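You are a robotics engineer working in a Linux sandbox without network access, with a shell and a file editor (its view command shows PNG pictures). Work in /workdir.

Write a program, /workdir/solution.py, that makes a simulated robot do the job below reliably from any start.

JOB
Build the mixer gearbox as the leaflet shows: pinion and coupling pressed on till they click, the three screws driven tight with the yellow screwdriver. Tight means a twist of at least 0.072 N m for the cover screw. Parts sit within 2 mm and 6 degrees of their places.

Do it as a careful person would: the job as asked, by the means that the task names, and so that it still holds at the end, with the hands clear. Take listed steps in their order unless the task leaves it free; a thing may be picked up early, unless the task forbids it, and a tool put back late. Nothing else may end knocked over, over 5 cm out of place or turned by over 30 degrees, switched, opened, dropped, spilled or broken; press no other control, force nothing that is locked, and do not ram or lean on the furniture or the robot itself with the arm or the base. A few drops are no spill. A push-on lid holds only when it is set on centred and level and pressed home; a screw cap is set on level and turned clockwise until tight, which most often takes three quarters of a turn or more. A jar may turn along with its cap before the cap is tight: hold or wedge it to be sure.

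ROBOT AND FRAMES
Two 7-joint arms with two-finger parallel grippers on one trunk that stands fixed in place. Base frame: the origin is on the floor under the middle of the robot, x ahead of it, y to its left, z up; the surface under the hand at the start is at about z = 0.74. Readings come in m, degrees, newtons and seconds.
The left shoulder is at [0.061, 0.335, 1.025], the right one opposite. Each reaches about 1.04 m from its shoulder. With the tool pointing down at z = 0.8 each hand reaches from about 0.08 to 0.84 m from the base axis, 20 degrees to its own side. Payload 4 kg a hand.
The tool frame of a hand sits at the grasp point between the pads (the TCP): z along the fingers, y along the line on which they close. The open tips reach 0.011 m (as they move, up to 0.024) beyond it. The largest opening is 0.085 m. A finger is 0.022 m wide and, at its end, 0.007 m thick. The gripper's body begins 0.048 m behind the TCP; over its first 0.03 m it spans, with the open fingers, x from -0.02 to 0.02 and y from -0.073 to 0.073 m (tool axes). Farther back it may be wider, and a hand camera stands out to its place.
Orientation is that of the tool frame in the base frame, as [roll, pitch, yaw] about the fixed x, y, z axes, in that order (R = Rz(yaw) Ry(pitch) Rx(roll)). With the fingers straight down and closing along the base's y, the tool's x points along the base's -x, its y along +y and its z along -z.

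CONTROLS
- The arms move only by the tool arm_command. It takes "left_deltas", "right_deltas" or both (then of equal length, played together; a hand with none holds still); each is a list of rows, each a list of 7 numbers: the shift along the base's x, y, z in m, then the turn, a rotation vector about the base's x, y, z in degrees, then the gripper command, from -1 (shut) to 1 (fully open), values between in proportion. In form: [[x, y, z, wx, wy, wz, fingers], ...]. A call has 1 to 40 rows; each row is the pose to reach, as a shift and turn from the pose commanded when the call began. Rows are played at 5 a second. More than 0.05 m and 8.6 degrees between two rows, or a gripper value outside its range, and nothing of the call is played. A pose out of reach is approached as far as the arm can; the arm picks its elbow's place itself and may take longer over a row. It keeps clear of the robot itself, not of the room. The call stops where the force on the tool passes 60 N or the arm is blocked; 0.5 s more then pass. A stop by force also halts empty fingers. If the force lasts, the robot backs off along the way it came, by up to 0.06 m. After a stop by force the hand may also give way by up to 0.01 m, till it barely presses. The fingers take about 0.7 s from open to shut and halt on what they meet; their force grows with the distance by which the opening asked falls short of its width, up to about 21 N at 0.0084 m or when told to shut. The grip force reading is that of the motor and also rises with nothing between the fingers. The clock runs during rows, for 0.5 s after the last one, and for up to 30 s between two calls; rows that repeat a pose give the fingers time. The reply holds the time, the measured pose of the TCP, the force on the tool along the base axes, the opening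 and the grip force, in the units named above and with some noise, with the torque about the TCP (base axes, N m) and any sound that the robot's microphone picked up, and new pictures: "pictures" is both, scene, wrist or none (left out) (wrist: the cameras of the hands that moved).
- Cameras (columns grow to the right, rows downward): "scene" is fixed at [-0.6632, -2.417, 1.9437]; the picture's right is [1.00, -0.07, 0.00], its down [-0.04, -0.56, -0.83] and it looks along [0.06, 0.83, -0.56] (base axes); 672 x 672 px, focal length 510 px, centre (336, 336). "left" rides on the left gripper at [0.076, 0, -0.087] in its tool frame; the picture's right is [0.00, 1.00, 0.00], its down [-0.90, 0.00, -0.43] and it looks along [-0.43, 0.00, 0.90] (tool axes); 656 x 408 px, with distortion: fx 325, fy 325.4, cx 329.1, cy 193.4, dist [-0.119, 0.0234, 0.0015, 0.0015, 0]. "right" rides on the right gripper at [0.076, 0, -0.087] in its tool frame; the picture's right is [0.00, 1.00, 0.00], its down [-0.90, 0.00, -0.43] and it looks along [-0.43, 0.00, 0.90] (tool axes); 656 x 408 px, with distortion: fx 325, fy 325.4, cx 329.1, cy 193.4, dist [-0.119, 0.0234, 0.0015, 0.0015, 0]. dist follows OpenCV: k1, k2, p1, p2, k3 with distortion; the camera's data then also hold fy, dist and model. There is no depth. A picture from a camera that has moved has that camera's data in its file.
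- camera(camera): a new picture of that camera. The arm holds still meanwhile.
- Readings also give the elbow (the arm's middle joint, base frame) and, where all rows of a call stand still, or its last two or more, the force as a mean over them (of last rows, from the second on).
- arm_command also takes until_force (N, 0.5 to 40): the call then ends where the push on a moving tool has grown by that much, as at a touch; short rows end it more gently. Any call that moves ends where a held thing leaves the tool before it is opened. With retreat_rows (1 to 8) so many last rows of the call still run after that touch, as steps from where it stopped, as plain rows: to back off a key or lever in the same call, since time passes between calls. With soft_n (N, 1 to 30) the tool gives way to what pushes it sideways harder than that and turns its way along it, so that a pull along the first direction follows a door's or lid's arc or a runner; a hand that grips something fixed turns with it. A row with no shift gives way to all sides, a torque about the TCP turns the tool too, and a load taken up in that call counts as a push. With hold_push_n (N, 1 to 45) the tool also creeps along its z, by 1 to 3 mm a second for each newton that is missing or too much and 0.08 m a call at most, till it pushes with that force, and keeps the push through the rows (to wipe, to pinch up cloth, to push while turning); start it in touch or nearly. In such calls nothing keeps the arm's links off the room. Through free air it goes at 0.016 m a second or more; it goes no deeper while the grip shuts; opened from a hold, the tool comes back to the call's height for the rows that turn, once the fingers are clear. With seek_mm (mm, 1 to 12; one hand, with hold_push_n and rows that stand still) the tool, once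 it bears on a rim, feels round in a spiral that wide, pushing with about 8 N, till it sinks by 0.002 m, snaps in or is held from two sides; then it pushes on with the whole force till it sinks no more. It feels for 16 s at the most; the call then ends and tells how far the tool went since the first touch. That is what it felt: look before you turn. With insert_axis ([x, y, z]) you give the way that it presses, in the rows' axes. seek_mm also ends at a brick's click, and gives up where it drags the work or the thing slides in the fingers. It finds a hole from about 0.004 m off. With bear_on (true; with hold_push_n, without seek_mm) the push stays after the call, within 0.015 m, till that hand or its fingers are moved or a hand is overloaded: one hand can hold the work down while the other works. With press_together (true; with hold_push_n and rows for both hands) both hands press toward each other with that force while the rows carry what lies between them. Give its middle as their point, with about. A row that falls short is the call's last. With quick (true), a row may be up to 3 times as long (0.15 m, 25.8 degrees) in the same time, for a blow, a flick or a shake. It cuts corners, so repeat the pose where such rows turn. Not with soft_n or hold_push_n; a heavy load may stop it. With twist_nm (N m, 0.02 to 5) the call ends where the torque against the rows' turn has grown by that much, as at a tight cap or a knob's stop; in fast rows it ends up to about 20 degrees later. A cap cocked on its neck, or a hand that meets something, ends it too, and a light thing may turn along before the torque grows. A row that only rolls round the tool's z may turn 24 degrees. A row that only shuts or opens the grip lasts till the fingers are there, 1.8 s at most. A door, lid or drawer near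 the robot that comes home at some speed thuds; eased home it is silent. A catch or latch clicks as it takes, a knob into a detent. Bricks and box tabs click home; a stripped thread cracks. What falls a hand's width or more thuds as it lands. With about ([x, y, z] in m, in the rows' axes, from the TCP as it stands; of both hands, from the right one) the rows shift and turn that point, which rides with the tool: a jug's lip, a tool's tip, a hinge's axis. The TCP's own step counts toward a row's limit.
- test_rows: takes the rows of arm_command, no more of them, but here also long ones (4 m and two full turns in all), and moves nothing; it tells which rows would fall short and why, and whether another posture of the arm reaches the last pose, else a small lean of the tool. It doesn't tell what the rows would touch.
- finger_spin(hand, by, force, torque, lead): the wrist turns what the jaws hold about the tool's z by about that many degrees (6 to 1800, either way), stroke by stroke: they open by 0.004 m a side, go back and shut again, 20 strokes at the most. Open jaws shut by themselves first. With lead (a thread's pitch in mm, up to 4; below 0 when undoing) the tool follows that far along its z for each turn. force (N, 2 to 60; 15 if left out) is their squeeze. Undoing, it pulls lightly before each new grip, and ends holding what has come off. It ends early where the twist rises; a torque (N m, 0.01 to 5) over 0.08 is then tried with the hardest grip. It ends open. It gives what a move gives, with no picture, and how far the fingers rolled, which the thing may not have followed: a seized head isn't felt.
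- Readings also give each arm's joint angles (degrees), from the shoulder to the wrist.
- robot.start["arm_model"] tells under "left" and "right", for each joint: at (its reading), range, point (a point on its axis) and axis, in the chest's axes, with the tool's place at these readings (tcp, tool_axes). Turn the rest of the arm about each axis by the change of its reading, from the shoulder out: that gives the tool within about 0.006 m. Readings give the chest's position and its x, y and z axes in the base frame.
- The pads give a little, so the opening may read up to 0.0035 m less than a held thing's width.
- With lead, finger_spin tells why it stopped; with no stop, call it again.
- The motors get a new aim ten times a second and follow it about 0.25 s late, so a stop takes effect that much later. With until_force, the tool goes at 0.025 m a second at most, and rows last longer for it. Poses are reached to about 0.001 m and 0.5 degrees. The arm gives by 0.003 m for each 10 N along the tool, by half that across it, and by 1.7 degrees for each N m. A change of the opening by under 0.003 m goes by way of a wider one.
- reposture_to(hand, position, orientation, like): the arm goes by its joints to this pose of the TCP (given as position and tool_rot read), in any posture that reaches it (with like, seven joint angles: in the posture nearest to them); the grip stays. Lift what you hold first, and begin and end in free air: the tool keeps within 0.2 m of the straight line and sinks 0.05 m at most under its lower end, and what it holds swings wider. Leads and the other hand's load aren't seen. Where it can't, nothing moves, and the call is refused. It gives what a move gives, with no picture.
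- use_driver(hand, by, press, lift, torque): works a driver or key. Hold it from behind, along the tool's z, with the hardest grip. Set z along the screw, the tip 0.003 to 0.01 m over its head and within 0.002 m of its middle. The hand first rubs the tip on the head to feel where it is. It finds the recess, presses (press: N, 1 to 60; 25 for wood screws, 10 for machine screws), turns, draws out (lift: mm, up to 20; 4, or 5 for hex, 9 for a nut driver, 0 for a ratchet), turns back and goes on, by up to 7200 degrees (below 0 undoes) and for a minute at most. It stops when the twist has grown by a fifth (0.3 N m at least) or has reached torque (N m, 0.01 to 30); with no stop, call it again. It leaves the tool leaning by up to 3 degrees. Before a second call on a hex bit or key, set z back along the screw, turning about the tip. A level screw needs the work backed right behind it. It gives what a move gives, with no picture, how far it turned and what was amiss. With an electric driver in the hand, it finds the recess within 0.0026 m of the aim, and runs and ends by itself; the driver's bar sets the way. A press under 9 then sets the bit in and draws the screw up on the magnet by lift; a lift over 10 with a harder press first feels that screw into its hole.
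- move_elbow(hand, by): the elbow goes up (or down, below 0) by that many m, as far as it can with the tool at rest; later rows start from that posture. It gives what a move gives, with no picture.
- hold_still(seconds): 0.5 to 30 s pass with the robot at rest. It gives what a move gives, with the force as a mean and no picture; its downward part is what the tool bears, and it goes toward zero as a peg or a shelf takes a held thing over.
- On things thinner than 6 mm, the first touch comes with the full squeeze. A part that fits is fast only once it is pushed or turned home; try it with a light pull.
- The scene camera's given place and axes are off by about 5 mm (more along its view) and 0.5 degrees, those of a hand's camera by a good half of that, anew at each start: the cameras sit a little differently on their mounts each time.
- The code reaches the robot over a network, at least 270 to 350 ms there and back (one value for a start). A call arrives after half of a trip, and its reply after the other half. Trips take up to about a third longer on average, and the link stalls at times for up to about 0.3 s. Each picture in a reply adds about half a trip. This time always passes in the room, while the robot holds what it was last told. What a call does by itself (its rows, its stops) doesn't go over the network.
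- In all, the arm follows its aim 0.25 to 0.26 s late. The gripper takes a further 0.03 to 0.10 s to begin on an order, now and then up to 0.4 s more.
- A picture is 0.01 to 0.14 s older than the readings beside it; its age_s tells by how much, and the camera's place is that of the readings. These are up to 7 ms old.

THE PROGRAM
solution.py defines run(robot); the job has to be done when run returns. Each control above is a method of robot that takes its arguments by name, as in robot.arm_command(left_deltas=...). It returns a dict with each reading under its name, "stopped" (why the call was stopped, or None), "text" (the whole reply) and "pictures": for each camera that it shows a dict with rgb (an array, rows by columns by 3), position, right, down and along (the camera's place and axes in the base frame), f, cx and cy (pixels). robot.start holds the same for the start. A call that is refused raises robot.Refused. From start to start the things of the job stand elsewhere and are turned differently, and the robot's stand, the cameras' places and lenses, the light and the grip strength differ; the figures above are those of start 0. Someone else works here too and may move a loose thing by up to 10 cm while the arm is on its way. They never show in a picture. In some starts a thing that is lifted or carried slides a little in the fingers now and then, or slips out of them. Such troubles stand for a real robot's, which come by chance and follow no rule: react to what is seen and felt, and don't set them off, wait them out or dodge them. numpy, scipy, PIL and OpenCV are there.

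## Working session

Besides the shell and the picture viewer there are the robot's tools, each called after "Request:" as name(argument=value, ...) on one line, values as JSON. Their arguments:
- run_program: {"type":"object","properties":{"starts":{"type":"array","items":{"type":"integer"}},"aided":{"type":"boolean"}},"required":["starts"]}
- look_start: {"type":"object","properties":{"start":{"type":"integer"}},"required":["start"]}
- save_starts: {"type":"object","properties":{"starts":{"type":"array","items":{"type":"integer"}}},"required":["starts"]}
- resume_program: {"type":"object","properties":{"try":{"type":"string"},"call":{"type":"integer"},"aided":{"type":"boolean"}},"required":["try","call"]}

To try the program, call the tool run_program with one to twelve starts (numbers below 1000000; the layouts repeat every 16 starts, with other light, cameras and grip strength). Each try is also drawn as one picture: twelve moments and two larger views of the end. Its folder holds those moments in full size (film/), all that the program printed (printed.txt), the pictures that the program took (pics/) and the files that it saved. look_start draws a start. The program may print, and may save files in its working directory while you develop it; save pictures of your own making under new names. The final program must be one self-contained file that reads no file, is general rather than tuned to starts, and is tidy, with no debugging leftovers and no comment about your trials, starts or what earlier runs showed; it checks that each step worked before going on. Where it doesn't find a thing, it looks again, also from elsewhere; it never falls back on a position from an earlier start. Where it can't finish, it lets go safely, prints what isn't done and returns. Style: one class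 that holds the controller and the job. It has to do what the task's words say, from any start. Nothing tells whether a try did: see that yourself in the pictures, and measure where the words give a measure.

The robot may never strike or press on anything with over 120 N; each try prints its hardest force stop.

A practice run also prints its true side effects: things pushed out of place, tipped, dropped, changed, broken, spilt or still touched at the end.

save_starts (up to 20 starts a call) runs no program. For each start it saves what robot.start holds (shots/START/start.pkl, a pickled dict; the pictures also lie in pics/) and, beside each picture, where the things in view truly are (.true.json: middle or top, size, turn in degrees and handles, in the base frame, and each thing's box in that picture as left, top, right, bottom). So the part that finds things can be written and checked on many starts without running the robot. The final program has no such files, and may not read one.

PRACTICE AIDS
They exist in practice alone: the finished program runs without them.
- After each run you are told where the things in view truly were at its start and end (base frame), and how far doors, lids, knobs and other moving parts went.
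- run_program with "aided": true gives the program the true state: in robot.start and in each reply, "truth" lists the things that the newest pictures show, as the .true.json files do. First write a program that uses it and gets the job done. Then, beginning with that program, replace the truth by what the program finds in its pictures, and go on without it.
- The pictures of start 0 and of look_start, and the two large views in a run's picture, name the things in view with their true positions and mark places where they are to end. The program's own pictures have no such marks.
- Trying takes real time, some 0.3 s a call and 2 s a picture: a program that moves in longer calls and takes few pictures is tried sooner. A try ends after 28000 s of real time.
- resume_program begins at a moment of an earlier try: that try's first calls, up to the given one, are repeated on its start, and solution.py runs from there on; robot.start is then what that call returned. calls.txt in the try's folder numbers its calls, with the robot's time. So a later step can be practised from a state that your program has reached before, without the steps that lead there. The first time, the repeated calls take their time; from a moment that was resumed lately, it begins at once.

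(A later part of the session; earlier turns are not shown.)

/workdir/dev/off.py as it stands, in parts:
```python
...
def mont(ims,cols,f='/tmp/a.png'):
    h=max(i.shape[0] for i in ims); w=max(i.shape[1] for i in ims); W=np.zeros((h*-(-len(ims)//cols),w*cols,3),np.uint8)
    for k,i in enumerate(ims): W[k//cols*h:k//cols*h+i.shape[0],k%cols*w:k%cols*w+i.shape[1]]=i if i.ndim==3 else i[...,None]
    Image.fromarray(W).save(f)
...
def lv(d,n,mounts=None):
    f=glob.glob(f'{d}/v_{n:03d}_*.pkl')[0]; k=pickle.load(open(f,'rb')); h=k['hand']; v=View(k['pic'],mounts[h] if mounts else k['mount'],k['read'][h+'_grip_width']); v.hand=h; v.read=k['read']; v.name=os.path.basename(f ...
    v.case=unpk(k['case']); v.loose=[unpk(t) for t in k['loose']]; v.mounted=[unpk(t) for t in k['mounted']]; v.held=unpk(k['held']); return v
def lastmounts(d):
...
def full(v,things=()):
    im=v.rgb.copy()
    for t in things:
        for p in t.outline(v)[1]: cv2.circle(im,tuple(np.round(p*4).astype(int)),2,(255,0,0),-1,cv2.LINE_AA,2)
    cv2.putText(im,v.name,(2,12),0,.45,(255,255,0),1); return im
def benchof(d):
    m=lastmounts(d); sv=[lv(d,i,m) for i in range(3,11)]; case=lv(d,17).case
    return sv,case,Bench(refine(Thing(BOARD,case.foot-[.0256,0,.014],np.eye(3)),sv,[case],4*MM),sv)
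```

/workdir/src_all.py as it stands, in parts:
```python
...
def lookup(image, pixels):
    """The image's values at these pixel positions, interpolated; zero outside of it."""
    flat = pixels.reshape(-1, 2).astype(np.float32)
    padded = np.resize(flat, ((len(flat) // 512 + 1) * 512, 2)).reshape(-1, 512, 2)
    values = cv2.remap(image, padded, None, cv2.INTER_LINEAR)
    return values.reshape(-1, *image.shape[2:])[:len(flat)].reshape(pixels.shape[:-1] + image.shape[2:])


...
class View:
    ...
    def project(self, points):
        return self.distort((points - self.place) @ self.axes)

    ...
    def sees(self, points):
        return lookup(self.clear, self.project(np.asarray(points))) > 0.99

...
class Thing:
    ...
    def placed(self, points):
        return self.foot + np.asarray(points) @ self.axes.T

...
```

```bash
cd /workdir; cat src/f_plan.py; cat src/d_parts.py
```

```text
# ---------------------------------------------------------------- planning grips

def filled(corners, spacing):
    """Points all through a box with these eight corners: two quadrangles, one above the other."""
    box = corners.reshape(2, 4, 3)[:, [0, 1, 3, 2]].reshape(2, 2, 2, 3)
    for axis in range(3):
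        count = int(np.linalg.norm(np.diff(box, axis=axis), axis=-1).max() / spacing) + 2
        box = np.linspace(box.take(0, axis), box.take(1, axis), count, axis=axis)
    return box.reshape(-1, 3)


@lru_cache(maxsize=None)
def hand_points(opening_mm):
    """Points all through the hand, in tool axes."""
    mountings = [((59, 100), (-15, 15), (-130, -69)), ((-56, -33), (-19, 19), (-118, -82)),
                 ((-52, 83), (-53, 53), (-175, -127)), ((-52, 52), (-52, 52), (-370, -150))]
    points = [filled(box, 3 * MM) for box in finger_boxes(opening_mm * MM)]
    points += [filled(np.array([(x, y, z) for x in xs for y, z in rectangle(*ys, *zs)]) * MM, 7 * MM) for xs, ys, zs in mountings]
    points += [np.insert(disc(radius), 2, z, axis=1) * MM for radius in (39, 32, 25, 18) for z in np.arange(-150, -77, 6)]
    return np.vstack(points)


@lru_cache(maxsize=None)
def hand_underside(lean, opening_mm):
    """The lowest points of the hand, from the TCP, at heading 0."""
    points = hand_points(opening_mm) @ tool_axes(0, lean).T
    points = points[np.argsort(points[:, 2])]
    size = np.where(np.linalg.norm(points, axis=1, keepdims=True) < 0.04, 1.5 * MM, 5 * MM)
    return points[np.unique((np.round(points[:, :2] / size) * size) @ [1, 1e4], return_index=True)[1]]


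def spread(points, positions, headings):
    """Points that are given for heading 0, at each of these positions and headings."""
    return positions[:, None] + points @ np.stack([level(headings), level(headings + 90), UP + 0 * positions], 1)


class Relief:
    """The heights of all that is on the bench, grown by several margins, for keeping the hand clear of it."""
    MARGINS = (1, 2, 4, 8)

    def __init__(self, bench, things, clutter):
        self.bench, self.things, self.clutter = bench, things, clutter
        self.grid = level_grid(bench.board.foot, 0, (0.4, 0.6), MM)
        behind = bench.board.local(self.grid)[..., 0] - bench.half[0] - 0.02
        leaflet = bench.board.foot[2] + np.minimum(behind * np.tan(np.radians(62)), 0.28)
        heights = np.where(behind > 0, leaflet, 0)
        heights[self.cells(clutter)] = bench.top + 0.0105
        heights = np.maximum(heights, skyline(things, self.grid))
        self.taken = heights > 0
        ground = bench.ground(self.grid) + 1.3 * MM
        self.layers = [cv2.dilate(np.maximum(ground, heights + min(margin, 3) * MM).astype(np.float32),
                                  cv2.getStructuringElement(cv2.MORPH_ELLIPSE, (2 * margin + 1,) * 2)) for margin in self.MARGINS]

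    def cells(self, points):
        return tuple(np.clip(((points[..., i] - self.grid[0, 0, i]) / MM + 0.5).astype(int), 0, self.grid.shape[i] - 1) for i in (0, 1))

    def room(self, positions, headings, lean, opening):
        """How many of the margins the hand keeps at each of these places, coming from above."""
        points = spread(hand_underside(round(lean), round(opening / MM)), positions, headings)
        near = points[..., 2] < self.layers[-1][self.cells(points)]
        owners, points = np.nonzero(near)[0], points[near]
        return sum(np.bincount(owners, points[:, 2] < layer[self.cells(points)], len(headings)) == 0 for layer in self.layers)

    @cached_property
    def below(self):
        """The relief without the case's plate and all that is on it."""
        things = [replace(thing, shape=UNDERCARRIAGE) if thing.shape is CASE else thing for thing in self.things]
        return Relief(self.bench, [thing for thing in things if thing.middle[2] < self.bench.top + PLATE_BOTTOM * MM], self.clutter)

    def room_below(self, positions, headings, lean, opening):
        """The same for a hand that comes in along its fingers and may reach under the plate."""
        outside = positions - SLANT * HOVER * tool_axes(headings, lean)[..., 2]
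        room = np.minimum(self.below.room(positions, headings, lean, opening), self.room(outside, headings, lean, opening))
        points = hand_points(round(opening / MM))
        points = spread(points[points[:, 2] > -0.18] @ tool_axes(0, lean).T, positions[room > 0], headings[room > 0])
        high = points[..., 2] > self.bench.top + (PLATE_BOTTOM - 4) * MM
        room[room > 0] *= ~(high & (points[..., 2] < self.layers[2][self.cells(points)])).any(1)
        return room

    def free_spots(self, radius, count):
        """Places on the board with most room round them."""
        free = self.bench.on_board(self.grid) & ~self.taken
        space = np.minimum(cv2.distanceTransform(free.astype(np.uint8), cv2.DIST_L2, 5) * MM, radius + 0.04)
        score = space - 0.05 * np.linalg.norm(self.grid[..., :2] - (0.47, 0), axis=-1)
        spots = []
        for _ in range(count):
            best = np.unravel_index(score.argmax(), score.shape)
            if space[best] > radius + 0.01:
                spots.append(np.array([*self.grid[best][:2], self.bench.top]))
            score[np.linalg.norm(self.grid - self.grid[best], axis=-1) < 0.09] = -1
        return spots


@dataclass
class Grip:
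    """A way to hold a thing: held is the thing in tool axes, foot its place, pitch its tilt about the jaws' line
    and skew the extra gap that each finger needs where the thing lies askew between them. For a slanting grip the
    hand comes along its fingers instead of from above."""
    held: Thing
    foot: np.ndarray
    width: float
    headings: np.ndarray
    lean: float
    pitch: float
    cost: float
    skew: float = 0
    slanting: bool = False


@dataclass
class Reach:
    """A pose of a hand, with the posture and the opening that go with it."""
    hand: str
    pose: np.ndarray
    posture: tuple
    opening: float
    cost: float
    slanting: bool = False

    def backed(self, by):
        """The pose drawn back along the way by which the hand comes."""
        return self.pose + [*by * (-SLANT * tool_axes(*self.pose[3:])[:, 2] if self.slanting else UP), 0, 0]


@dataclass
class Plan:
    """How a thing is taken and put down. goal is where it then is; a tool that is taken up for use has none."""
    grip: Grip
    take: Reach
    put: Reach
    goal: Thing


def handle_grips(driver):
    """Grips on the screwdriver's handle, slanting so that the hand camera sees the bit and the arm reaches far.
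    Some come from a little to one side and turn it as the jaws close."""
    for aside, along, above in product((0, -6, 6, -12, 12), (166, 160, 152), (6, 7.5, 9, 11)):
        point = driver.placed([0, 0, along * MM])
        foot, lying = point + turn(UP, aside) @ (driver.foot - point), turn(UP, aside) @ driver.axes
        heading, lean = bearing(driver.axis) + aside, driver.tilt - 30
        axes = tool_axes(heading, lean)
        held = Thing(DRIVER, (foot - point - above * MM * UP) @ axes, axes.T @ lying)
        cost = abs(aside) + (166 - along) / 4 + above / 3
        yield Grip(held, foot, 0.033, np.array([heading]), lean, driver.tilt, cost, abs(aside) * MM / 2)


def grips(thing, leans=None):
    """The ways to grip the thing as it stands or lies, the most promising first."""
    shape, found = thing.shape, []
    if shape.flats and thing.tilt < 20:
        choices = [np.array([bearing(thing.axes @ level(flat)) - 90]) for flat in shape.flats]
    elif thing.tilt < 1:
        choices = [np.arange(0.0, 360, 10)]
    else:
        choices = [np.array([bearing(thing.axis) + half]) for half in (0, 180)]
    for headings in choices:
        out, across = level(headings[0]), level(headings[0] + 90)
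        squared = thing.moved(0, turn(out, np.degrees(np.arcsin(thing.axis @ across))))
        pitch = np.degrees(np.arctan2(squared.axis @ out, squared.axis[2]))
        fitting = [lean for lean in leans or range(-30, 66 if thing.tilt > 20 else 31, 5) if -35 < lean - pitch < 96]
        for rank, (low, high) in enumerate(shape.holds):
            extent = shape.corners[np.isclose(shape.corners[:, 2], high)] @ (across @ squared.axes)
            width, tip = np.ptp(extent), finger_tip(np.ptp(extent))
            ledge = np.hypot(*shape.corners[shape.corners[:, 2] <= low + 1e-6, :2].T).max() > width / 2 + 1.5 * MM + 0.004 * (shape is COUPLING)
            band = squared.placed(np.outer(np.linspace(low, high, 12), UP)) + across * (extent.max() + extent.min()) / 2
            pad = np.array([(x, 0, z) for x in (-0.011, 0.011) for z in (tip, tip - 0.038)])
            for lean, side, depth in product(fitting, (0, -4, 4, -7.5, 7.5), (-2, 0, 1, 2, 3, 4, 5, 6.5, 8)):
                axes = tool_axes(headings[0], lean)
                position = band.mean(0) - axes @ [side * MM, 0, tip - depth * MM]
                on_pad = (band - position) @ axes
                contact = ramp(np.minimum(0.011 - abs(on_pad[:, 0]), tip - on_pad[:, 2]), 0, 2.5 * MM).mean()
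                if contact * (high - low) < 2.5 * MM or ledge and squared.local(position + pad @ axes.T)[:, 2].min() < low + 1.2 * MM:
                    continue
                cost = (4 * max(0, 1 - contact * max(1, (high - low) / 0.009)) + (abs(lean) + abs(lean - pitch)) / 25
                        + abs(side) / 10 + abs(depth - 4.9) / 20 + rank)
                held = Thing(shape, (squared.foot - position) @ axes, axes.T @ squared.axes)
                found.append(Grip(held, squared.foot, width, headings, lean, pitch, cost))
    return sorted(found, key=lambda grip: grip.cost)


def shifting_grips(thing, leans=(0, -10, 10, -20, 20)):
    """Grips from all sides on a lying thing, for moving it as it lies to where there is more room."""
    corners, found = thing.placed(thing.shape.corners) - thing.middle, []
    asides = range(0, 360, 15) if abs(thing.tilt - 90) < 30 else ()
    for aside, lean, side, above in product(asides, leans, (0, -4, 4, -8, 8), (1.6, 2.4, 3.5)):
        heading = bearing(thing.axis) + aside
        axes = tool_axes(heading, lean)
        extent = corners @ axes[:, 1]
        width = min(np.ptp(extent), 2 * thing.shape.radius) if aside % 90 else np.ptp(extent)
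        depth = (corners[:, 2].min() + (above + side * axes[2, 0] + 11 * abs(axes[2, 0])) * MM) / axes[2, 2]
        position = thing.middle + axes @ [-side * MM, (extent.max() + extent.min()) / 2, depth - finger_tip(width)]
        held = Thing(thing.shape, (thing.foot - position) @ axes, axes.T @ thing.axes)
        if depth > 0.3 * MM:
            cost = abs(above - 2.2) + abs(side) / 5 + abs(lean) / 15 + 4 * (aside % 90 > 0)
            found.append(Grip(held, thing.foot, width, np.array([heading]), lean, 0, cost, (np.ptp(extent) - width) / 2))
    return sorted(found, key=lambda grip: grip.cost)


def slanting_grips(thing):
    """Grips for drawing a thing out from beside or under the case."""
    leans = range(25, 66, 10)
    return [replace(grip, slanting=True) for grip in sorted(grips(thing, leans) + shifting_grips(thing, leans), key=lambda grip: grip.cost)]


def shaft_grips(driver):
    """Grips from above all along the screwdriver, for moving it to where its handle can be taken."""
    stations = ((140, 32, 8), (115, 26, 7), (86, 6, 4), (180, 32, 8), (60, 6, 3), (35, 6, 3))  # place, width, depth in mm
    for (rank, (along, width, depth)), lean, half in product(enumerate(stations), (0, -15, 15), (0, 180)):
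        heading = bearing(driver.axis) + half
        axes = tool_axes(heading, lean)
        position = driver.placed([0, 0, along * MM]) - axes[:, 2] * (finger_tip(width * MM) - depth * MM)
        held = Thing(DRIVER, (driver.foot - position) @ axes, axes.T @ driver.axes)
        yield Grip(held, driver.foot, width * MM, np.array([heading]), lean, 0, 2 * rank + abs(lean) / 15)


def overhead(hand, pose, ceiling, held=None):
    """The pose, raised if need be until the hand and what it holds are above the ceiling.
    Where that would overstretch the arm, the hand leans a little towards the shoulder."""
    lean = pose[..., 4].flat[0]
    lowest = hand_underside(round(lean), 0)[:, 2].min()
    if held:
        lowest = min(lowest, (held.placed(held.shape.corners) @ tool_axes(0, lean)[2]).min())
    high = raised(pose, np.maximum(0, ceiling - lowest - pose[..., 2]))
    before, after = (np.linalg.norm(wrist_of(end) - shoulder(hand), axis=-1) for end in (pose, high))
    excess = np.clip(after - np.maximum(before, STRETCHED), 0, 0.03)
    high[..., 4] -= np.degrees(excess / WRIST_TO_TCP) * dot(level(pose[..., 3]), unit(pose[..., :3] - shoulder(hand)))
    return high


class Planner:
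    """Chooses hand, grip and poses for taking a thing from where it lies to one of some goals.

    postures tells for each hand that may be used what each of its postures costs."""
    CROWDING = np.array([np.inf, 3, 1.5, 0.5, 0])
    TAKING = {7 * MM: 0, 4.5 * MM: 0.5, 3 * MM: 1.5}
    PUTTING = {6 * MM: 0, 3 * MM: 0.3}

    def __init__(self, relief, ceiling, poses, postures):
        self.relief, self.ceiling, self.poses, self.postures, self.strains = relief, ceiling, poses, postures, {}

    def strain(self, hand, positions, headings, lean, held):
        """What these poses cost the arm in each of the postures."""
        poses, other = hand_pose(hand, positions, headings, lean), HANDS[hand == 'left']
        apart = np.min([np.linalg.norm((points - PARKED[other])[:, :2], axis=1) for points in (positions, wrist_of(poses))], axis=0)
        effort = abs(poses[:, 3] - self.poses[hand][3]) / 400 + np.linalg.norm(positions - self.poses[hand][:3], axis=1)
        ends, costs = np.stack([poses, overhead(hand, poses, self.ceiling, held)]), []
        for posture, extra in self.postures[hand].items():
            slack = ease(hand, ends, posture).min(0)
            costs.append(np.where((slack > 0) & (apart > 0.27), 2 * ramp(slack, 20, 0) + effort + extra, np.inf))
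        return np.array(costs)

    def reaches(self, grip, foot, headings, lean, gaps, limits, slanting=False):
        """For each hand, the best way within its limit to hold the thing with its foot at this place."""
        positions = foot - tool_axes(headings, lean) @ grip.held.foot
        key = (*np.round(foot, 2), headings[0], len(headings), lean, grip.width)
        if key not in self.strains:
            self.strains[key] = {hand: self.strain(hand, positions, headings, lean, grip.held) for hand in self.postures}
        strains = self.strains[key]
        tried = np.any([strains[hand].min(0) < limit for hand, limit in limits.items()], axis=0)
        crowding = np.full((len(gaps), len(headings)), np.inf)
        if tried.any():
            room_for = self.relief.room_below if slanting else self.relief.room
            room = room_for(positions[tried], headings[tried], lean, grip.width)
            tried[tried], room = room > 0, room[room > 0]
            for row, (gap, extra) in zip(crowding, gaps.items()):
                opened = room_for(positions[tried], headings[tried], lean, grip.width + 2 * gap)
                row[tried] = self.CROWDING[np.minimum(room, opened)] + extra
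        best = {}
        for hand, limit in limits.items():
            costs = strains[hand].min(0) + crowding.min(0)
            i = costs.argmin()
            if costs[i] < limit:
                posture, gap = list(self.postures[hand])[strains[hand][:, i].argmin()], list(gaps)[crowding[:, i].argmin()]
                pose = hand_pose(hand, positions[i], headings[i], lean)
                best[hand] = Reach(hand, pose, posture, grip.width + 2 * gap, costs[i], slanting)
        return best

    def puts(self, grip, goal, loosely, limits):
        """The ways to bring the gripped thing to the goal; loosely, it may be set down with some tilt left."""
        lean, foot, shape = grip.lean - grip.pitch, goal.foot, goal.shape
        spare = lean - np.clip(lean, -30, 65) if loosely else 0
        if abs(spare) > shape.steady:
            return {}
        if loosely:
            foot = foot - UP * (shape.corners @ (tool_axes(0, lean - spare) @ grip.held.axes)[2]).min()
        headings = np.arange(0.0, 360, 10)
        if shape in (COVER, DRIVER):
            long_way = [1, 0, 0] if shape is COVER else UP
            headings = np.array([bearing(goal.axes @ long_way) - bearing(tool_axes(0, lean) @ grip.held.axes @ long_way)])
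        extra = abs(spare) / 6
        found = self.reaches(grip, foot, headings, lean - spare, self.PUTTING, {hand: limit - extra for hand, limit in limits.items()})
        return {hand: replace(reach, cost=reach.cost + extra) for hand, reach in found.items()}

    def resting_places(self, shape, axes):
        return [Thing(shape, spot, axes) for spot in self.relief.free_spots(shape.radius, 5)]

    def takes(self, grip, limit):
        gaps = {gap + grip.skew: cost for gap, cost in self.TAKING.items()}
        return self.reaches(grip, grip.foot, grip.headings, grip.lean, gaps, dict.fromkeys(self.postures, limit), grip.slanting)

    def borrow(self, tool, home):
        """A plan for taking a tool and laying it down at its home, or failing that where it lies now."""
        plans = []
        for grip, back in zip(handle_grips(tool), handle_grips(home)):
            for hand, take in self.takes(grip, 30).items():
                put = self.takes(back, 30).get(hand)
                plans.append((not put, grip.cost + take.cost, Plan(grip, take, put or take, None)))
        return min(plans, key=lambda entry: entry[:2])[2] if plans else None

    def handy_places(self, home):
        """The two free places nearest to a tool's home from which it can be taken up for use."""
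        places = (home.moved(shift) for shift in sorted(level_shifts(0.04, 0.02), key=np.linalg.norm))
        free = (place for place in places if not self.relief.taken[self.relief.cells(place.placed(place.shape.points))].any())
        return list(islice((place for place in free if self.relief.bench.bears(place) and self.borrow(place, place)), 2))

    def plan(self, choices, goals, loosely=False):
        best, limit = None, 30
        for grip in choices:
            if grip.cost > limit:
                break
            takes = self.takes(grip, limit - grip.cost)
            for goal in goals if takes else ():
                limits = {hand: limit - grip.cost - take.cost for hand, take in takes.items()}
                for hand, put in self.puts(grip, goal, loosely, limits).items():
                    if grip.cost + takes[hand].cost + put.cost < limit:
                        best, limit = Plan(grip, takes[hand], put, goal), grip.cost + takes[hand].cost + put.cost - 0.2
        return best


# ---------------------------------------------------------------- the kit

def bored(height, radius=3.1):
    return [(0, 0, 0, radius, -1), (0, 0, height, radius, 1)]


def turned(*steps):
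    """The prisms of a turned part, from its radii and the heights at which they end."""
    lows = [0] + [high for _, high in steps]
    return [(disc(radius), low, high) for (radius, high), low in zip(steps, lows)]


PINION = Shape('pinion', 'brass', turned((8, 8), (6, 18)), bored(18), holds=[(8, 18)], tilts=[95], steady=25, grain=0.7)
WHITE_GEAR = Shape('white gear', 'white', turned((21.8, 8), (8, 17.5)), bored(17.5), holds=[(0, 8), (8, 17.5)],
                   tilts=[18, 36, 145], steady=15, grain=1.1)
BLUE_GEAR = Shape('blue gear', 'blue', turned((6.5, 8.5), (23.8, 16.5), (9, 26.5)), bored(26.5),
                  holds=[(8.5, 16.5), (16.5, 26.5)], tilts=[14, 28, 45, 145], steady=8, grain=1.1)
BLACK_GEAR = Shape('black gear', 'black', turned((8.75, 17.5), (26.8, 25.5), (6, 42.5), (4, 51.5)),
                   holds=[(17.5, 25.5), (25.5, 42.5)], tilts=[18, 36, 52, 130], steady=6, grain=1.1)
LONG_BUSH = Shape('long bush', 'brass', turned((6.15, 18.5)), bored(18.5), holds=[(0, 18.5)], tilts=[90], steady=15)
SHORT_BUSH = Shape('short bush', 'brass', turned((6.15, 9.5)), bored(9.5), holds=[(0, 9.5)], tilts=[90], steady=28)
BEARING = Shape('bearing', 'red', turned((14, 10)), bored(10, 6) + bored(10, 8.5) + bored(10, 11.3), holds=[(0, 10)],
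                tilts=[35, 90], steady=35)
COUPLING = Shape('coupling', 'slate', [(disc(10.75), 0, 10), (rounded_triangle(9.2, 5.8), 10, 20.5)], bored(20.5, 4),
                 holds=[(10, 20.5)], flats=range(0, 360, 60), tilts=[90], steady=22)
SCREW = Shape('screw', 'steel', turned((2.35, 13.5), (4.1, 17.3)), [(0, 0, 17.3, 2.75, 1)], holds=[(13.5, 17.3)],
              tilts=[81], spacing=1.5)
COVER = Shape('cover', 'pale', [(rectangle(-85, 85, -44, 44), 0, 4), (rectangle(-42, 25, 15, 19.5), 4, 15.5),
                                (rectangle(-42, 25, -19.5, -15), 4, 15.5)],
              [(x, y, 4, radius, 1) for x, y, radius in
               ((-75, 0, 2.75), (-22, 0, 3.5), (10, 0, 3.5), (46, 0, 6.5), (69.5, 34, 2.75), (69.5, -34, 2.75))],
              holds=[(4, 15.5)], flats=(90, 270), spacing=4)
DRIVER = Shape('screwdriver', 'brass', turned((2.9, 14.5), (3, 102), (13, 126.5), (16, 190), (15.9, 201)), grain=0.8, spacing=3)
STUD = Shape('flat screw of the board', 'steel', turned((4.3, 1)))
BOARD = Shape('board', 'green', [(rectangle(-164, 164, -379, 379), 0, 14)], spacing=12)

BOARD_TOP = 0.754
CASE_ON_BOARD = 0.0256  # from the board's middle to the sockets for the case
SHAFTS = np.array([[-52, 0], [-22, 0], [10, 0], [46, 0]])
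POSTS = np.array([[-75, 0], [69.5, 34], [69.5, -34]])
LEGS = list(product((-74.5, 74.5), (-34, 34)))
PLATE_BOTTOM, PLATE_TOP, POST_TOP = 48, 54, 92.5
UNDERCARRIAGE = Shape('legs and motor', 'steel', [(disc(18.5, *SHAFTS[0]), 4, PLATE_BOTTOM)]
                      + [(disc(radius, *xy), 0, top) for xy in LEGS for radius, top in ((12, 8), (7, PLATE_BOTTOM))], spacing=8)
CASE = Shape('case', 'steel', [(rectangle(-85, 85, -45, 45), PLATE_BOTTOM, PLATE_TOP)]
             + [[size / MM for size in prism] for prism in UNDERCARRIAGE.prisms]
             + [(disc(3, *xy), PLATE_TOP, top) for xy, top in zip(SHAFTS, (69, 96, 96, 75))]
             + [(disc(6.5, *xy), PLATE_TOP, POST_TOP) for xy in POSTS], spacing=8)


@dataclass(eq=False)
class Seat:
    """Where a part goes, in the case's frame (mm). entry is the top of what it slides over, match how well a picture
    must show it there, leeway how far short of home it is surely on its way, push the force for it and seeks how
    widely (mm) the hand feels for the way in, try by try."""
    shape: Shape
    xy: tuple
    height: float
    entry: float
    match: float
    leeway: float = 1.5
    push: float = 8
    clicks: bool = False
    seeks: tuple = (3, 4, 5)


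GEAR_TRAIN = [Seat(PINION, SHAFTS[0], 56, 69, 0.28, push=25, clicks=True),
              Seat(WHITE_GEAR, SHAFTS[1], 56, 96, 0.25, leeway=25),
              Seat(BLUE_GEAR, SHAFTS[2], 56, 96, 0.25, leeway=25),
              Seat(BLACK_GEAR, SHAFTS[3], 56, 75, 0.25, leeway=11),
              Seat(LONG_BUSH, SHAFTS[1], 73.5, 96, 0.38, leeway=14),
              Seat(SHORT_BUSH, SHAFTS[2], 82.5, 96, 0.38, leeway=7),
              Seat(BEARING, SHAFTS[3], 82, 107.5, 0.4, leeway=12),
              Seat(COVER, (0, 0), 92.5, 107.5, 0.48, push=6, seeks=(0, 3, 4, 5))]
SCREW_SEATS = [Seat(SCREW, post, 88, 96.5, 0.28, leeway=4, push=3) for post in POSTS]
COUPLING_SEAT = Seat(COUPLING, SHAFTS[3], 98.5, 107.5, 0.4, push=25, clicks=True)
COVER_TOP = POST_TOP + 4
SCREW_TRAVEL = 5 * MM  # from where a screw stands in its hole to where its head bears on the cover
RECESS = SCREW.height - 3 * MM  # where on a screw's axis the tip of the screwdriver comes to rest
KINDS = ((COVER,), (DRIVER,), (BLUE_GEAR,), (WHITE_GEAR,), (BLACK_GEAR,), (BEARING,),
         (PINION, LONG_BUSH, SHORT_BUSH), (COUPLING,), (SCREW,))
```

```bash
cd /workdir; cat > /tmp/a1.py <<'E'
exec(open('/workdir/dev/off.py').read())
ims=[]
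d='/workdir/runs/029_start51'; m=lastmounts(d)
for n in (54,55,56): ims.append(full(lv(d,n,m)))
d='/workdir/runs/029_start63'; m=lastmounts(d)
for n in (47,48,49): ims.append(full(lv(d,n,m)))
mont([ims[i] for i in (0,3,1,4,2,5)],2)
E
python /tmp/a1.py; W=210 /tmp/L 029 50 | tail -22
```

```text
 studied v260 screw at [-10. 58.8 98.8] was e4.9 t86: m0.57 e9.9 err [0. 0. 0.4] tilt 81/80 
 seen v261 screw m0.49 e4.8 err [0.1 0.3 0.4] tilt 81/80
 grasp l282/-10 w 5.3/8.1 open 22 held [-0.6 -0. 26.2] plan [-0.2 -0. 26.4] q [ 30 65 42 23 -47 98 -91]
 #820 t2409 l {'until_force': 1.5} [546.1 1.5 788.3] F [-0.4, 0.7, 1.1] w5.3 q [ 50 57 41 78 -49 64 -67] row8 the force on the tool changed by as much as was asked []
 set down l284/-10 [545.8 1.1 783. ]
stock river(-130,-266)t86_11 pling(-183,-189)14 screw(-142,55)t76_5 screw(-125,58)5 screw(-117,20)t97_4 screw(-134,-28)t96_3 screw(-162,-58)t85_3
 studied v272 screw at [-142.9 55.2 4.3] was e5.3 t76: m0.48 e8.0 err [ 0.4 0.4 -2. ] tilt 76/80 
 made room for screw
 !! fetch #839 v272: there is no way to grip the screw
stock river(-130,-266)t86_11 pling(-183,-189)14 screw(-125,58)5 screw(-117,20)t97_4
 seen v281 screw m0.48 e4.5 err [-0.1 0.6 0.4] tilt 0/0
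 grasp r145/0 w 9.3/8.2 open 22 held [-2. 0. 36.9] plan [-0. 0. 37.7] q [ 34 47 -1 59 1 74 -34]
 #865 t2565 r {'push': 3, 'seek_mm': 3} [ 657.9 -119.8 879.5] F [0.4, -0.4, 0.6] w8.9 q [ 19 52 -1 56 0 72 -19] row5 sank [-0.0001, -0.0018, -0.0046]']
 insert r160/0 foot-goal [ 0.2 -0.8 -0.2] F [0.4, -0.4, 0.6] True
 glimpse v282 m0.57 True err [-0.1 1.5 0.4] tilt 0/0 | case err [-0. 2. 0.8] tilt 0/0
MOUNTED screw t2575 rt3281 #871
 seen v283 coupling m0.68 e10.3 err [-1.5 1.4 1. ] tilt 0/0
 grasp r157/0 w 26.0/25.4 open 39 held [ 1.9 2.3 33.8] plan [-0. 2.3 32.6] q [ 13 27 2 95 -1 58 -21]
 #887 t2617 r {'push': 25, 'seek_mm': 3} [687.9 -98. 886.7] F [-1.5, 0.0, 0.7] w26.0 q [ 15 58 -17 42 14 80 54] row5 sank [-0.0003, -0.002, -0.009]', 'heard: snap']
 insert r239/0 foot-goal [ 1.1 -1.3 -0.3] F [-1.5, 0.0, 0.7] True
MOUNTED coupling t2622 rt3353 #890
END t2629 rt3359
```

View /tmp/a.png

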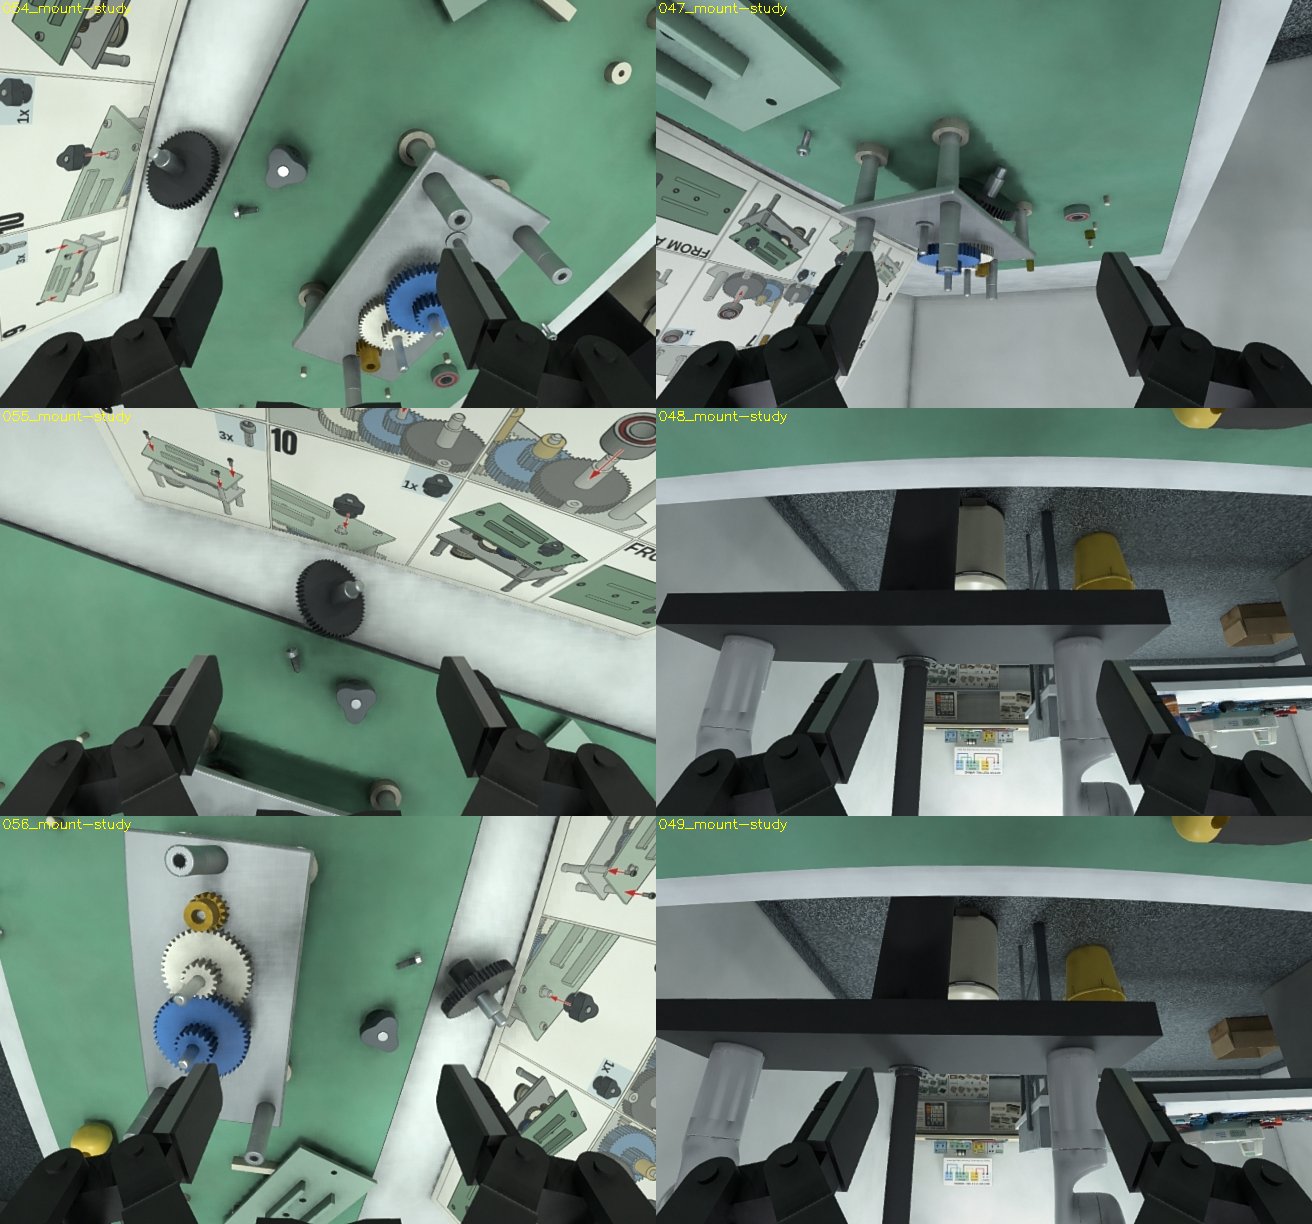

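```bash
cd /workdir; W=300 /tmp/L 029 63 | sed -n '/DROP black/,/fetch #188/p' | cut -c1-330; cat src/a_head.py
```

```text
DROP black gear f0.83 [-36.5 -18.4 157.1]
 #116 t333 r {} [ 654.3 -118. 921.8] F [0.7, -1.3, -0.3] w65.5 q [20 50 1 51 -1 78 59] ['heard: thud']
 !! mount #118 v35: dropped on purpose
 examine v38 black gear m0.09 e-0.4 False fit-goal [ 2. -1.5 24.1] goal-truth err [ 32.7 -39.8 62.1] tilt 0/133
stock cover(35,-230)34 river(-130,-266)t86_16 aring(-87,105)19 bush(27,318)5 bush(-90,191)6 pling(101,68)13 screw(59,-113)6 screw(-15,115)6 screw(121,-267)5 gear(-31,-5)t136_6
 near case: black gear [-32.7 -6.2 19.6] tilt 133
 #138 t398 r {} [ 534.5 -168.7 910.3] F [-0.1, -0.3, 0.7] w85.4 q [ 10 65 -12 36 -2 117 -20] ['right hand out of reach, approached as far as the arm can: row 17 (row 17: joint 6 at its end (1 is at the shoulder); short by 0.005 m and 7.0 degrees)']
 #140 t401 r {} [ 533.7 -166.6 910.6] F [-0.3, -0.4, 1.0] w85.4 q [ 11 65 -9 36 -3 117 -18] ['right hand out of reach, approached as far as the arm can: row 3 (row 3: joint 6 at its end (1 is at the shoulder); short by 0.006 m and 6.0 degrees)']
 studied v49 black gear at [-31.5 -5.3 21.1] was e5.9 t136: m0.46 e6.2 err [-0.8 -3.6 0.8] tilt 133/133 
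 made room for black gear
 !! fetch #141 v49: there is no way to grip the black gear
 examine v52 black gear m0.09 e-0.4 False fit-goal [ 2.2 -2. 22.1] goal-truth err [ 32.7 -39.8 62.1] tilt 0/133
stock cover(35,-230)34 river(-130,-266)t86_16 aring(-87,105)19 bush(27,318)5 bush(-90,191)6 pling(101,68)13 screw(59,-113)6 screw(-15,115)6 screw(121,-267)5 gear(-31,-5)t135_6
 near case: black gear [-32.7 -6.2 19.6] tilt 133
 #161 t467 r {} [ 535.8 -171. 910.7] F [0.4, 0.1, 0.5] w85.4 q [ 7 66 -20 35 3 117 -24] ['right hand out of reach, approached as far as the arm can: row 17 (row 17: joint 6 at its end (1 is at the shoulder); short by 0.006 m and 8.0 degrees)']
 #163 t469 r {} [ 535.2 -168.8 911.1] F [0.4, 0.2, -1.3] w85.4 q [ 8 66 -20 35 4 118 -23] ['right hand out of reach, approached as far as the arm can: row 3 (row 3: joint 6 at its end (1 is at the shoulder); short by 0.007 m and 6.0 degrees)']
 studied v63 black gear at [-31.4 -5.4 21. ] was e5.9 t135: m0.20 e2.0 err [ -4.5 -14.1 5.3] tilt 46/133 REJECTED
stock cover(35,-230)36 river(-130,-266)t86_11 gear(-30,-4)t136_4 aring(-86,105)19 bush(27,318)6 bush(-90,191)6 pling(100,68)11 screw(59,-113)6 screw(-15,115)6 screw(121,-267)6 screw(-42,54)t86_2
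 near case: black gear [-32.7 -6.2 19.6] tilt 133
 #173 t532 r {} [ 536.5 -169.7 910.2] F [0.2, -0.9, 0.5] w85.4 q [ 10 65 -11 35 -3 118 -20] ['right hand out of reach, approached as far as the arm can: row 17 (row 17: joint 6 at its end (1 is at the shoulder); short by 0.006 m and 7.0 degrees)']
 #175 t535 r {} [ 535.7 -167.7 910.5] F [1.2, -0.4, 0.7] w85.4 q [ 10 65 -11 35 -2 118 -19] ['right hand out of reach, approached as far as the arm can: row 3 (row 3: joint 6 at its end (1 is at the shoulder); short by 0.006 m and 6.0 degrees)']
 studied v74 black gear at [-31. -5. 21.] was e3.9 t136: m0.21 e2.1 err [ -6.3 -10.9 7. ] tilt 54/133 REJECTED
stock cover(35,-230)36 river(-130,-266)t86_14 gear(-31,-5)t134_5 aring(-87,105)20 bush(27,318)5 bush(-90,191)7 pling(101,68)13 screw(59,-113)6 screw(-14,115)6 screw(121,-267)4
 near case: black gear [-32.7 -6.2 19.6] tilt 133
 #185 t597 r {} [ 532.9 -168.5 911.2] F [-0.1, 0.2, -0.7] w85.4 q [ 11 65 -9 36 -4 118 -18] ['right hand out of reach, approached as far as the arm can: row 17 (row 17: joint 6 at its end (1 is at the shoulder); short by 0.005 m and 5.0 degrees)']
 #187 t599 r {} [ 532.8 -167.5 911.3] F [-0.5, 0.0, -0.3] w85.4 q [ 11 65 -10 36 -2 118 -18] ['right hand out of reach, approached as far as the arm can: row 3 (row 3: joint 6 at its end (1 is at the shoulder); short by 0.007 m and 6.0 degrees)']
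 studied v85 black gear at [-31.6 -5.3 20.8] was e5.2 t134: m0.50 e7.0 err [-0.3 -3. 0.7] tilt 133/133 
 made room for black gear
 !! fetch #188 v85: there is no way to grip the black gear
"""Builds the mixer gearbox: finds the parts with the hand cameras, mounts them in the leaflet's order and
drives the cover screws with the yellow screwdriver.

Lengths are in m unless a name or comment says mm; angles are in degrees.
A hand pose is [x, y, z, heading, lean]: the jaws close along a level line, the heading turns the hand about
the vertical (0: camera on the robot's side) and the lean swings the fingers towards the camera's side.
"""
from collections import Counter
from dataclasses import dataclass, replace
from functools import cached_property, lru_cache, partial
from itertools import islice, product
from statistics import median_low

import cv2
import numpy as np
from scipy.ndimage import maximum_filter
from scipy.optimize import least_squares, linear_sum_assignment
from scipy.spatial.transform import Rotation

MM = 0.001
UP = np.array([0.0, 0.0, 1.0])
HANDS = ('left', 'right')
SIDE = {'left': 1, 'right': -1}

# The robot.
UPPER_ARM, FOREARM, WRIST_TO_TCP = 0.4208, 0.3143, 0.3095
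CAMERA_PLACE = np.array([0.076, 0.0, -0.087])
CAMERA_ALONG = np.array([-0.43, 0.0, 0.903])
FULLY_OPEN = 0.085
USUAL = (0, False)  # a posture: the elbow's outward swing, and whether the wrist is flipped
STRETCHED = UPPER_ARM + FOREARM - 0.02  # the distance from shoulder to wrist that is not to be passed without need
LOOKING_HEIGHT = 0.92
HOVER = 0.055  # how high over a thing the hand stops for a last look
SLANT = 1.3  # how much longer that way is when the hand comes in along its fingers
SWING = 0.06  # extra height for a change of posture, during which the hand may sink
PARKED = {hand: np.array([0.4, 0.55 * SIDE[hand], 1.0]) for hand in HANDS}
MIDWAY = {hand: np.array([0.52, 0.27 * SIDE[hand], 0.97]) for hand in HANDS}
ARM_HIGH = (-20, 14, -20, 72)  # the first four joints' angles at which the hand can swing round freely


class Trouble(Exception):
    """A step did not work."""


class Missing(Trouble):
    """A thing is nowhere to be seen."""


class Crowded(Trouble):
    """There is no way to grip a thing where it lies."""


# ---------------------------------------------------------------- geometry and kinematics

def unit(v):
    return v / np.linalg.norm(v, axis=-1, keepdims=True)


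def turn(axis, angle):
    return Rotation.from_rotvec(unit(np.asarray(axis, float)) * angle, degrees=True).as_matrix()


def dot(a, b):
    return (a * b).sum(-1)


def ramp(value, zero, one):
    return np.clip((value - zero) / (one - zero), 0, 1)


def level(angle):
    """The level unit vector of this bearing."""
    angle = np.radians(angle)
    return np.stack([np.cos(angle), np.sin(angle), 0 * angle], -1)


def bearing(v):
    return np.degrees(np.arctan2(v[..., 1], v[..., 0]))


def wrap(angle):
    return (angle + 180) % 360 - 180


def tool_axes(heading, lean):
    out, swing = level(heading), level(lean)
    c, s = swing[..., :1], swing[..., 1:2]
    return np.stack([s * UP - c * out, level(heading + 90), -c * UP - s * out], -1)


def shoulder(hand):
    return np.array([0.06, 0.335 * SIDE[hand], 1.025])


def nearer_hand(point):
    return 'left' if point[1] > 0 else 'right'


def hand_pose(hand, position, heading, lean, flipped=False):
    """A pose whose heading is counted so that the wrist never has to pass the end of its range."""
    end = bearing(position - shoulder(hand)) - 180 * flipped
    heading = end + (heading - end) % 360
    return np.stack(np.broadcast_arrays(*np.moveaxis(position, -1, 0), heading, lean), -1)


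def raised(pose, by):
    return pose + np.multiply.outer(by, [0, 0, 1, 0, 0])


def swung(pose, centre, angle):
    """The pose turned about the vertical through the centre."""
    return np.array([*centre + turn(UP, angle) @ (pose[:3] - centre), pose[3] + angle, pose[4]])


def wrist_of(pose):
    return pose[..., :3] - WRIST_TO_TCP * tool_axes(pose[..., 3], pose[..., 4])[..., 2]


def elbow_frame(hand, wrist):
    line = unit(wrist - shoulder(hand))
    up = unit(UP - line * line[..., 2:])
    return line, up, SIDE[hand] * np.cross(up, line)


def joint_angles(hand, pose, swivel, flipped):
    """Joint angles and elbow for poses, with the elbow swung outward by swivel and the wrist flipped or not."""
    def angle(a, b, about):
        return np.degrees(np.arctan2(dot(np.cross(a, b), about), dot(a, b)))

    axes, wrist, side = tool_axes(pose[..., 3], pose[..., 4]), wrist_of(pose), SIDE[hand]
    span = np.linalg.norm(wrist - shoulder(hand), axis=-1, keepdims=True)
    along = np.minimum((UPPER_ARM ** 2 - FOREARM ** 2 + span ** 2) / (2 * span), UPPER_ARM - 1e-6)
    line, up, out = elbow_frame(hand, wrist)
    c, s, _ = level(swivel)
    elbow = shoulder(hand) + along * line + np.sqrt(UPPER_ARM ** 2 - along ** 2) * (c * up + s * out)
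    upper, fore = unit(elbow - shoulder(hand)), unit(wrist - elbow)
    axis4, axis6 = unit(np.cross(upper, fore)), unit(np.cross(fore, axes[..., 2])) * (-1 if flipped else 1)
    return np.stack([-side * bearing(upper), np.degrees(np.arccos(upper[..., 2])),
                     side * angle(np.cross(UP, upper), axis4, upper), angle(upper, fore, axis4),
                     side * angle(axis4, axis6, fore), angle(fore, axes[..., 2], axis6),
                     side * angle(axis6, -axes[..., 1], axes[..., 2])], -1), elbow


def hand_frame(hand, q):
    """The TCP and the tool's rotation at these joint angles."""
    side = SIDE[hand]
    upper = Rotation.from_euler('ZY', [-side * q[0], q[1]], degrees=True)
    fore = upper * Rotation.from_euler('ZY', [side * q[2], q[3]], degrees=True)
    tool = fore * Rotation.from_euler('ZYZ', [side * q[4], q[5], side * q[6] + 180], degrees=True)
    return shoulder(hand) + upper.apply(UPPER_ARM * UP) + fore.apply(FOREARM * UP) + tool.apply(WRIST_TO_TCP * UP), tool


def ease(hand, pose, posture=USUAL):
    """By about how many degrees the joints stay within their working ranges; below 0 the pose is out of reach."""
    (q, elbow), wrist = joint_angles(hand, pose, *posture), wrist_of(pose)
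    return np.min([2 * (q[..., 1] - 11), q[..., 3] - 20, 2 * (138 - q[..., 3]), 165 - abs(q[..., 4]),
                   2 * (112 - abs(q[..., 5])), abs(q[..., 5]) - 10, 150 - abs(q[..., 6]), 300 * (elbow[..., 2] - 0.97),
                   500 * (wrist[..., 2] - 0.84), 300 * (np.hypot(wrist[..., 0], wrist[..., 1]) - 0.25)], axis=0)


def viewpoint(hand, target, distance, facing, lean, floor=LOOKING_HEIGHT):
    """The reachable pose nearest to the one from which the camera looks at the target from this distance."""
    radial = bearing(target - shoulder(hand))
    leans, shifts = (values.ravel() for values in np.meshgrid(lean + np.arange(-30, 11, 5), np.arange(-0.3, 0.2, 0.01)))
    positions = target - tool_axes(radial + facing + 0 * leans, leans) @ (distance * CAMERA_ALONG + CAMERA_PLACE)
    positions[:, 2] = np.maximum(positions[:, 2], floor)
    poses = hand_pose(hand, positions + np.outer(shifts, level(radial)), radial + facing, leans)
    slack = np.minimum(ease(hand, poses), ease(hand, raised(poses, np.maximum(LOOKING_HEIGHT - poses[:, 2], 0))))
    return poses[np.argmin(300 * abs(shifts) + abs(leans - lean) + 1000 * (slack < 3))]


def drawn_in(hand, pose, by):
    return pose + np.multiply.outer(by, [*level(bearing(shoulder(hand) - pose[:3])), 0, 0])


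def halfway(hand, start, end):
    """The pose between two others, drawn in towards the shoulder if the way would else overstretch the arm."""
    middles = drawn_in(hand, (start + end) / 2, np.arange(0, 0.2, 0.02))
    spans = np.linalg.norm(wrist_of(np.linspace(np.array([[start], [end]]), middles, 8)) - shoulder(hand), axis=-1)
    return middles[np.argmin(np.maximum(spans.max((0, 1)), STRETCHED))]


def finger_tip(opening):
    """How far the fingertips reach beyond the TCP."""
    link = 0.05715
    sine = np.sin(np.radians(-5.9)) + opening / (2 * link)
    return 0.011 + link * (np.sqrt(1 - sine ** 2) - np.cos(np.radians(39.9)))


def finger_boxes(opening):
    """The corners of boxes, in tool axes, that hold the two fingers with their links."""
    inner, tip = opening / 2 / MM, finger_tip(opening) / MM
    knuckle = -62 - 0.3 * opening / MM
    sections = [(11, [(inner, tip), (inner + 7.5, tip), (inner + 7.5, tip - 38), (inner, tip - 38)]),
                (11, [(inner + 7, tip - 5), (inner + 13.5, tip - 8), (inner + 13.5, tip - 38), (inner + 7, tip - 38)]),
                (14, [(inner + 2, tip - 38), (inner + 27, tip - 38), (inner + 33, tip - 46), (inner + 2, tip - 52)]),
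                (8, [(inner + 20, tip - 42), (inner + 33, tip - 44), (64 + inner / 5, knuckle), (50, knuckle - 12)]),
                (20, [(inner + 2, tip - 43), (inner + 15, tip - 43), (24, -78), (5, -78)])]
    return [np.array([(x, side * y, z) for x in (-half, half) for y, z in corners]) * MM
            for half, corners in sections for side in (-1, 1)]
```

```bash
cd /workdir; ls runs | tr '\n' ' '; cat > /tmp/a2.py <<'E'
exec(open('/workdir/dev/off.py').read())
ims=[]
seen=set()
for d in sorted(glob.glob('/workdir/runs/02[2-9]_start*'))[::-1]:
    s=int(d.split('start')[1])
    if s%16 in seen or not glob.glob(d+'/v_017*'): continue
    try: sv,case,b=benchof(d)
    except Exception as e: print(d,e); continue
    seen.add(s%16)
    xs=np.arange(0.14,0.26,0.001); ys=np.arange(-0.42,0.42,0.002)
    g=b.board.placed(np.stack(np.broadcast_arrays(xs[:,None],ys,0.0),-1))
    tot=0;w=0
    for v in sv:
        wt=v.sees(g)*(0.3/np.linalg.norm(g-v.place,axis=-1))**8
        tot=tot+wt[...,None]*lookup(v.rgb.astype(np.float32),v.project(g)); w=w+wt
    im=(tot/(w[...,None]+1e-9)).astype(np.uint8).copy()
    for k in (24,44,64,84): im[k,:12]=(255,0,0)
    cv2.putText(im,'%d'%(s%16),(20,14),0,.5,(255,255,0),1)
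    ims.append(im)
mont([cv2.resize(i,None,fx=1.1,fy=1.5) for i in ims],3)
E
python /tmp/a2.py
```

```text
002_start1 003_start8 004_start13 005_start13 006_start13 007_start13 008_start13 009_start13 010_start13 011_start13 012_start13 013_start13 014_start13 015_start13 016_start13 017_start13 018_start13 019_start2 019_start4 019_start5 020_start0 020_start1 020_start10 020_start12 020_start2 020_start3 020_start4 020_start5 020_start6 020_start7 020_start8 020_start9 021_start0 021_start13 022_start0 022_start1 022_start13 022_start14 022_start2 022_start3 022_start5 022_start7 023_start10 023_start12 023_start14 023_start4 023_start6 023_start7 023_start8 023_start9 024_start0 024_start1 024_start10 024_start11 024_start12 024_start14 024_start15 024_start2 024_start4 024_start7 024_start8 024_start9 025_start17 025_start19 025_start20 025_start21 025_start22 025_start24 025_start25 025_start26 025_start27 025_start28 025_start29 025_start31 026_start32 026_start33 026_start34 026_start35 026_start36 026_start37 026_start38 026_start39 026_start40 026_start44 026_start45 026_start47 027_start39 028_start48 028_start49 028_start55 028_start58 029_start48 029_start50 029_start51 029_start63 
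```

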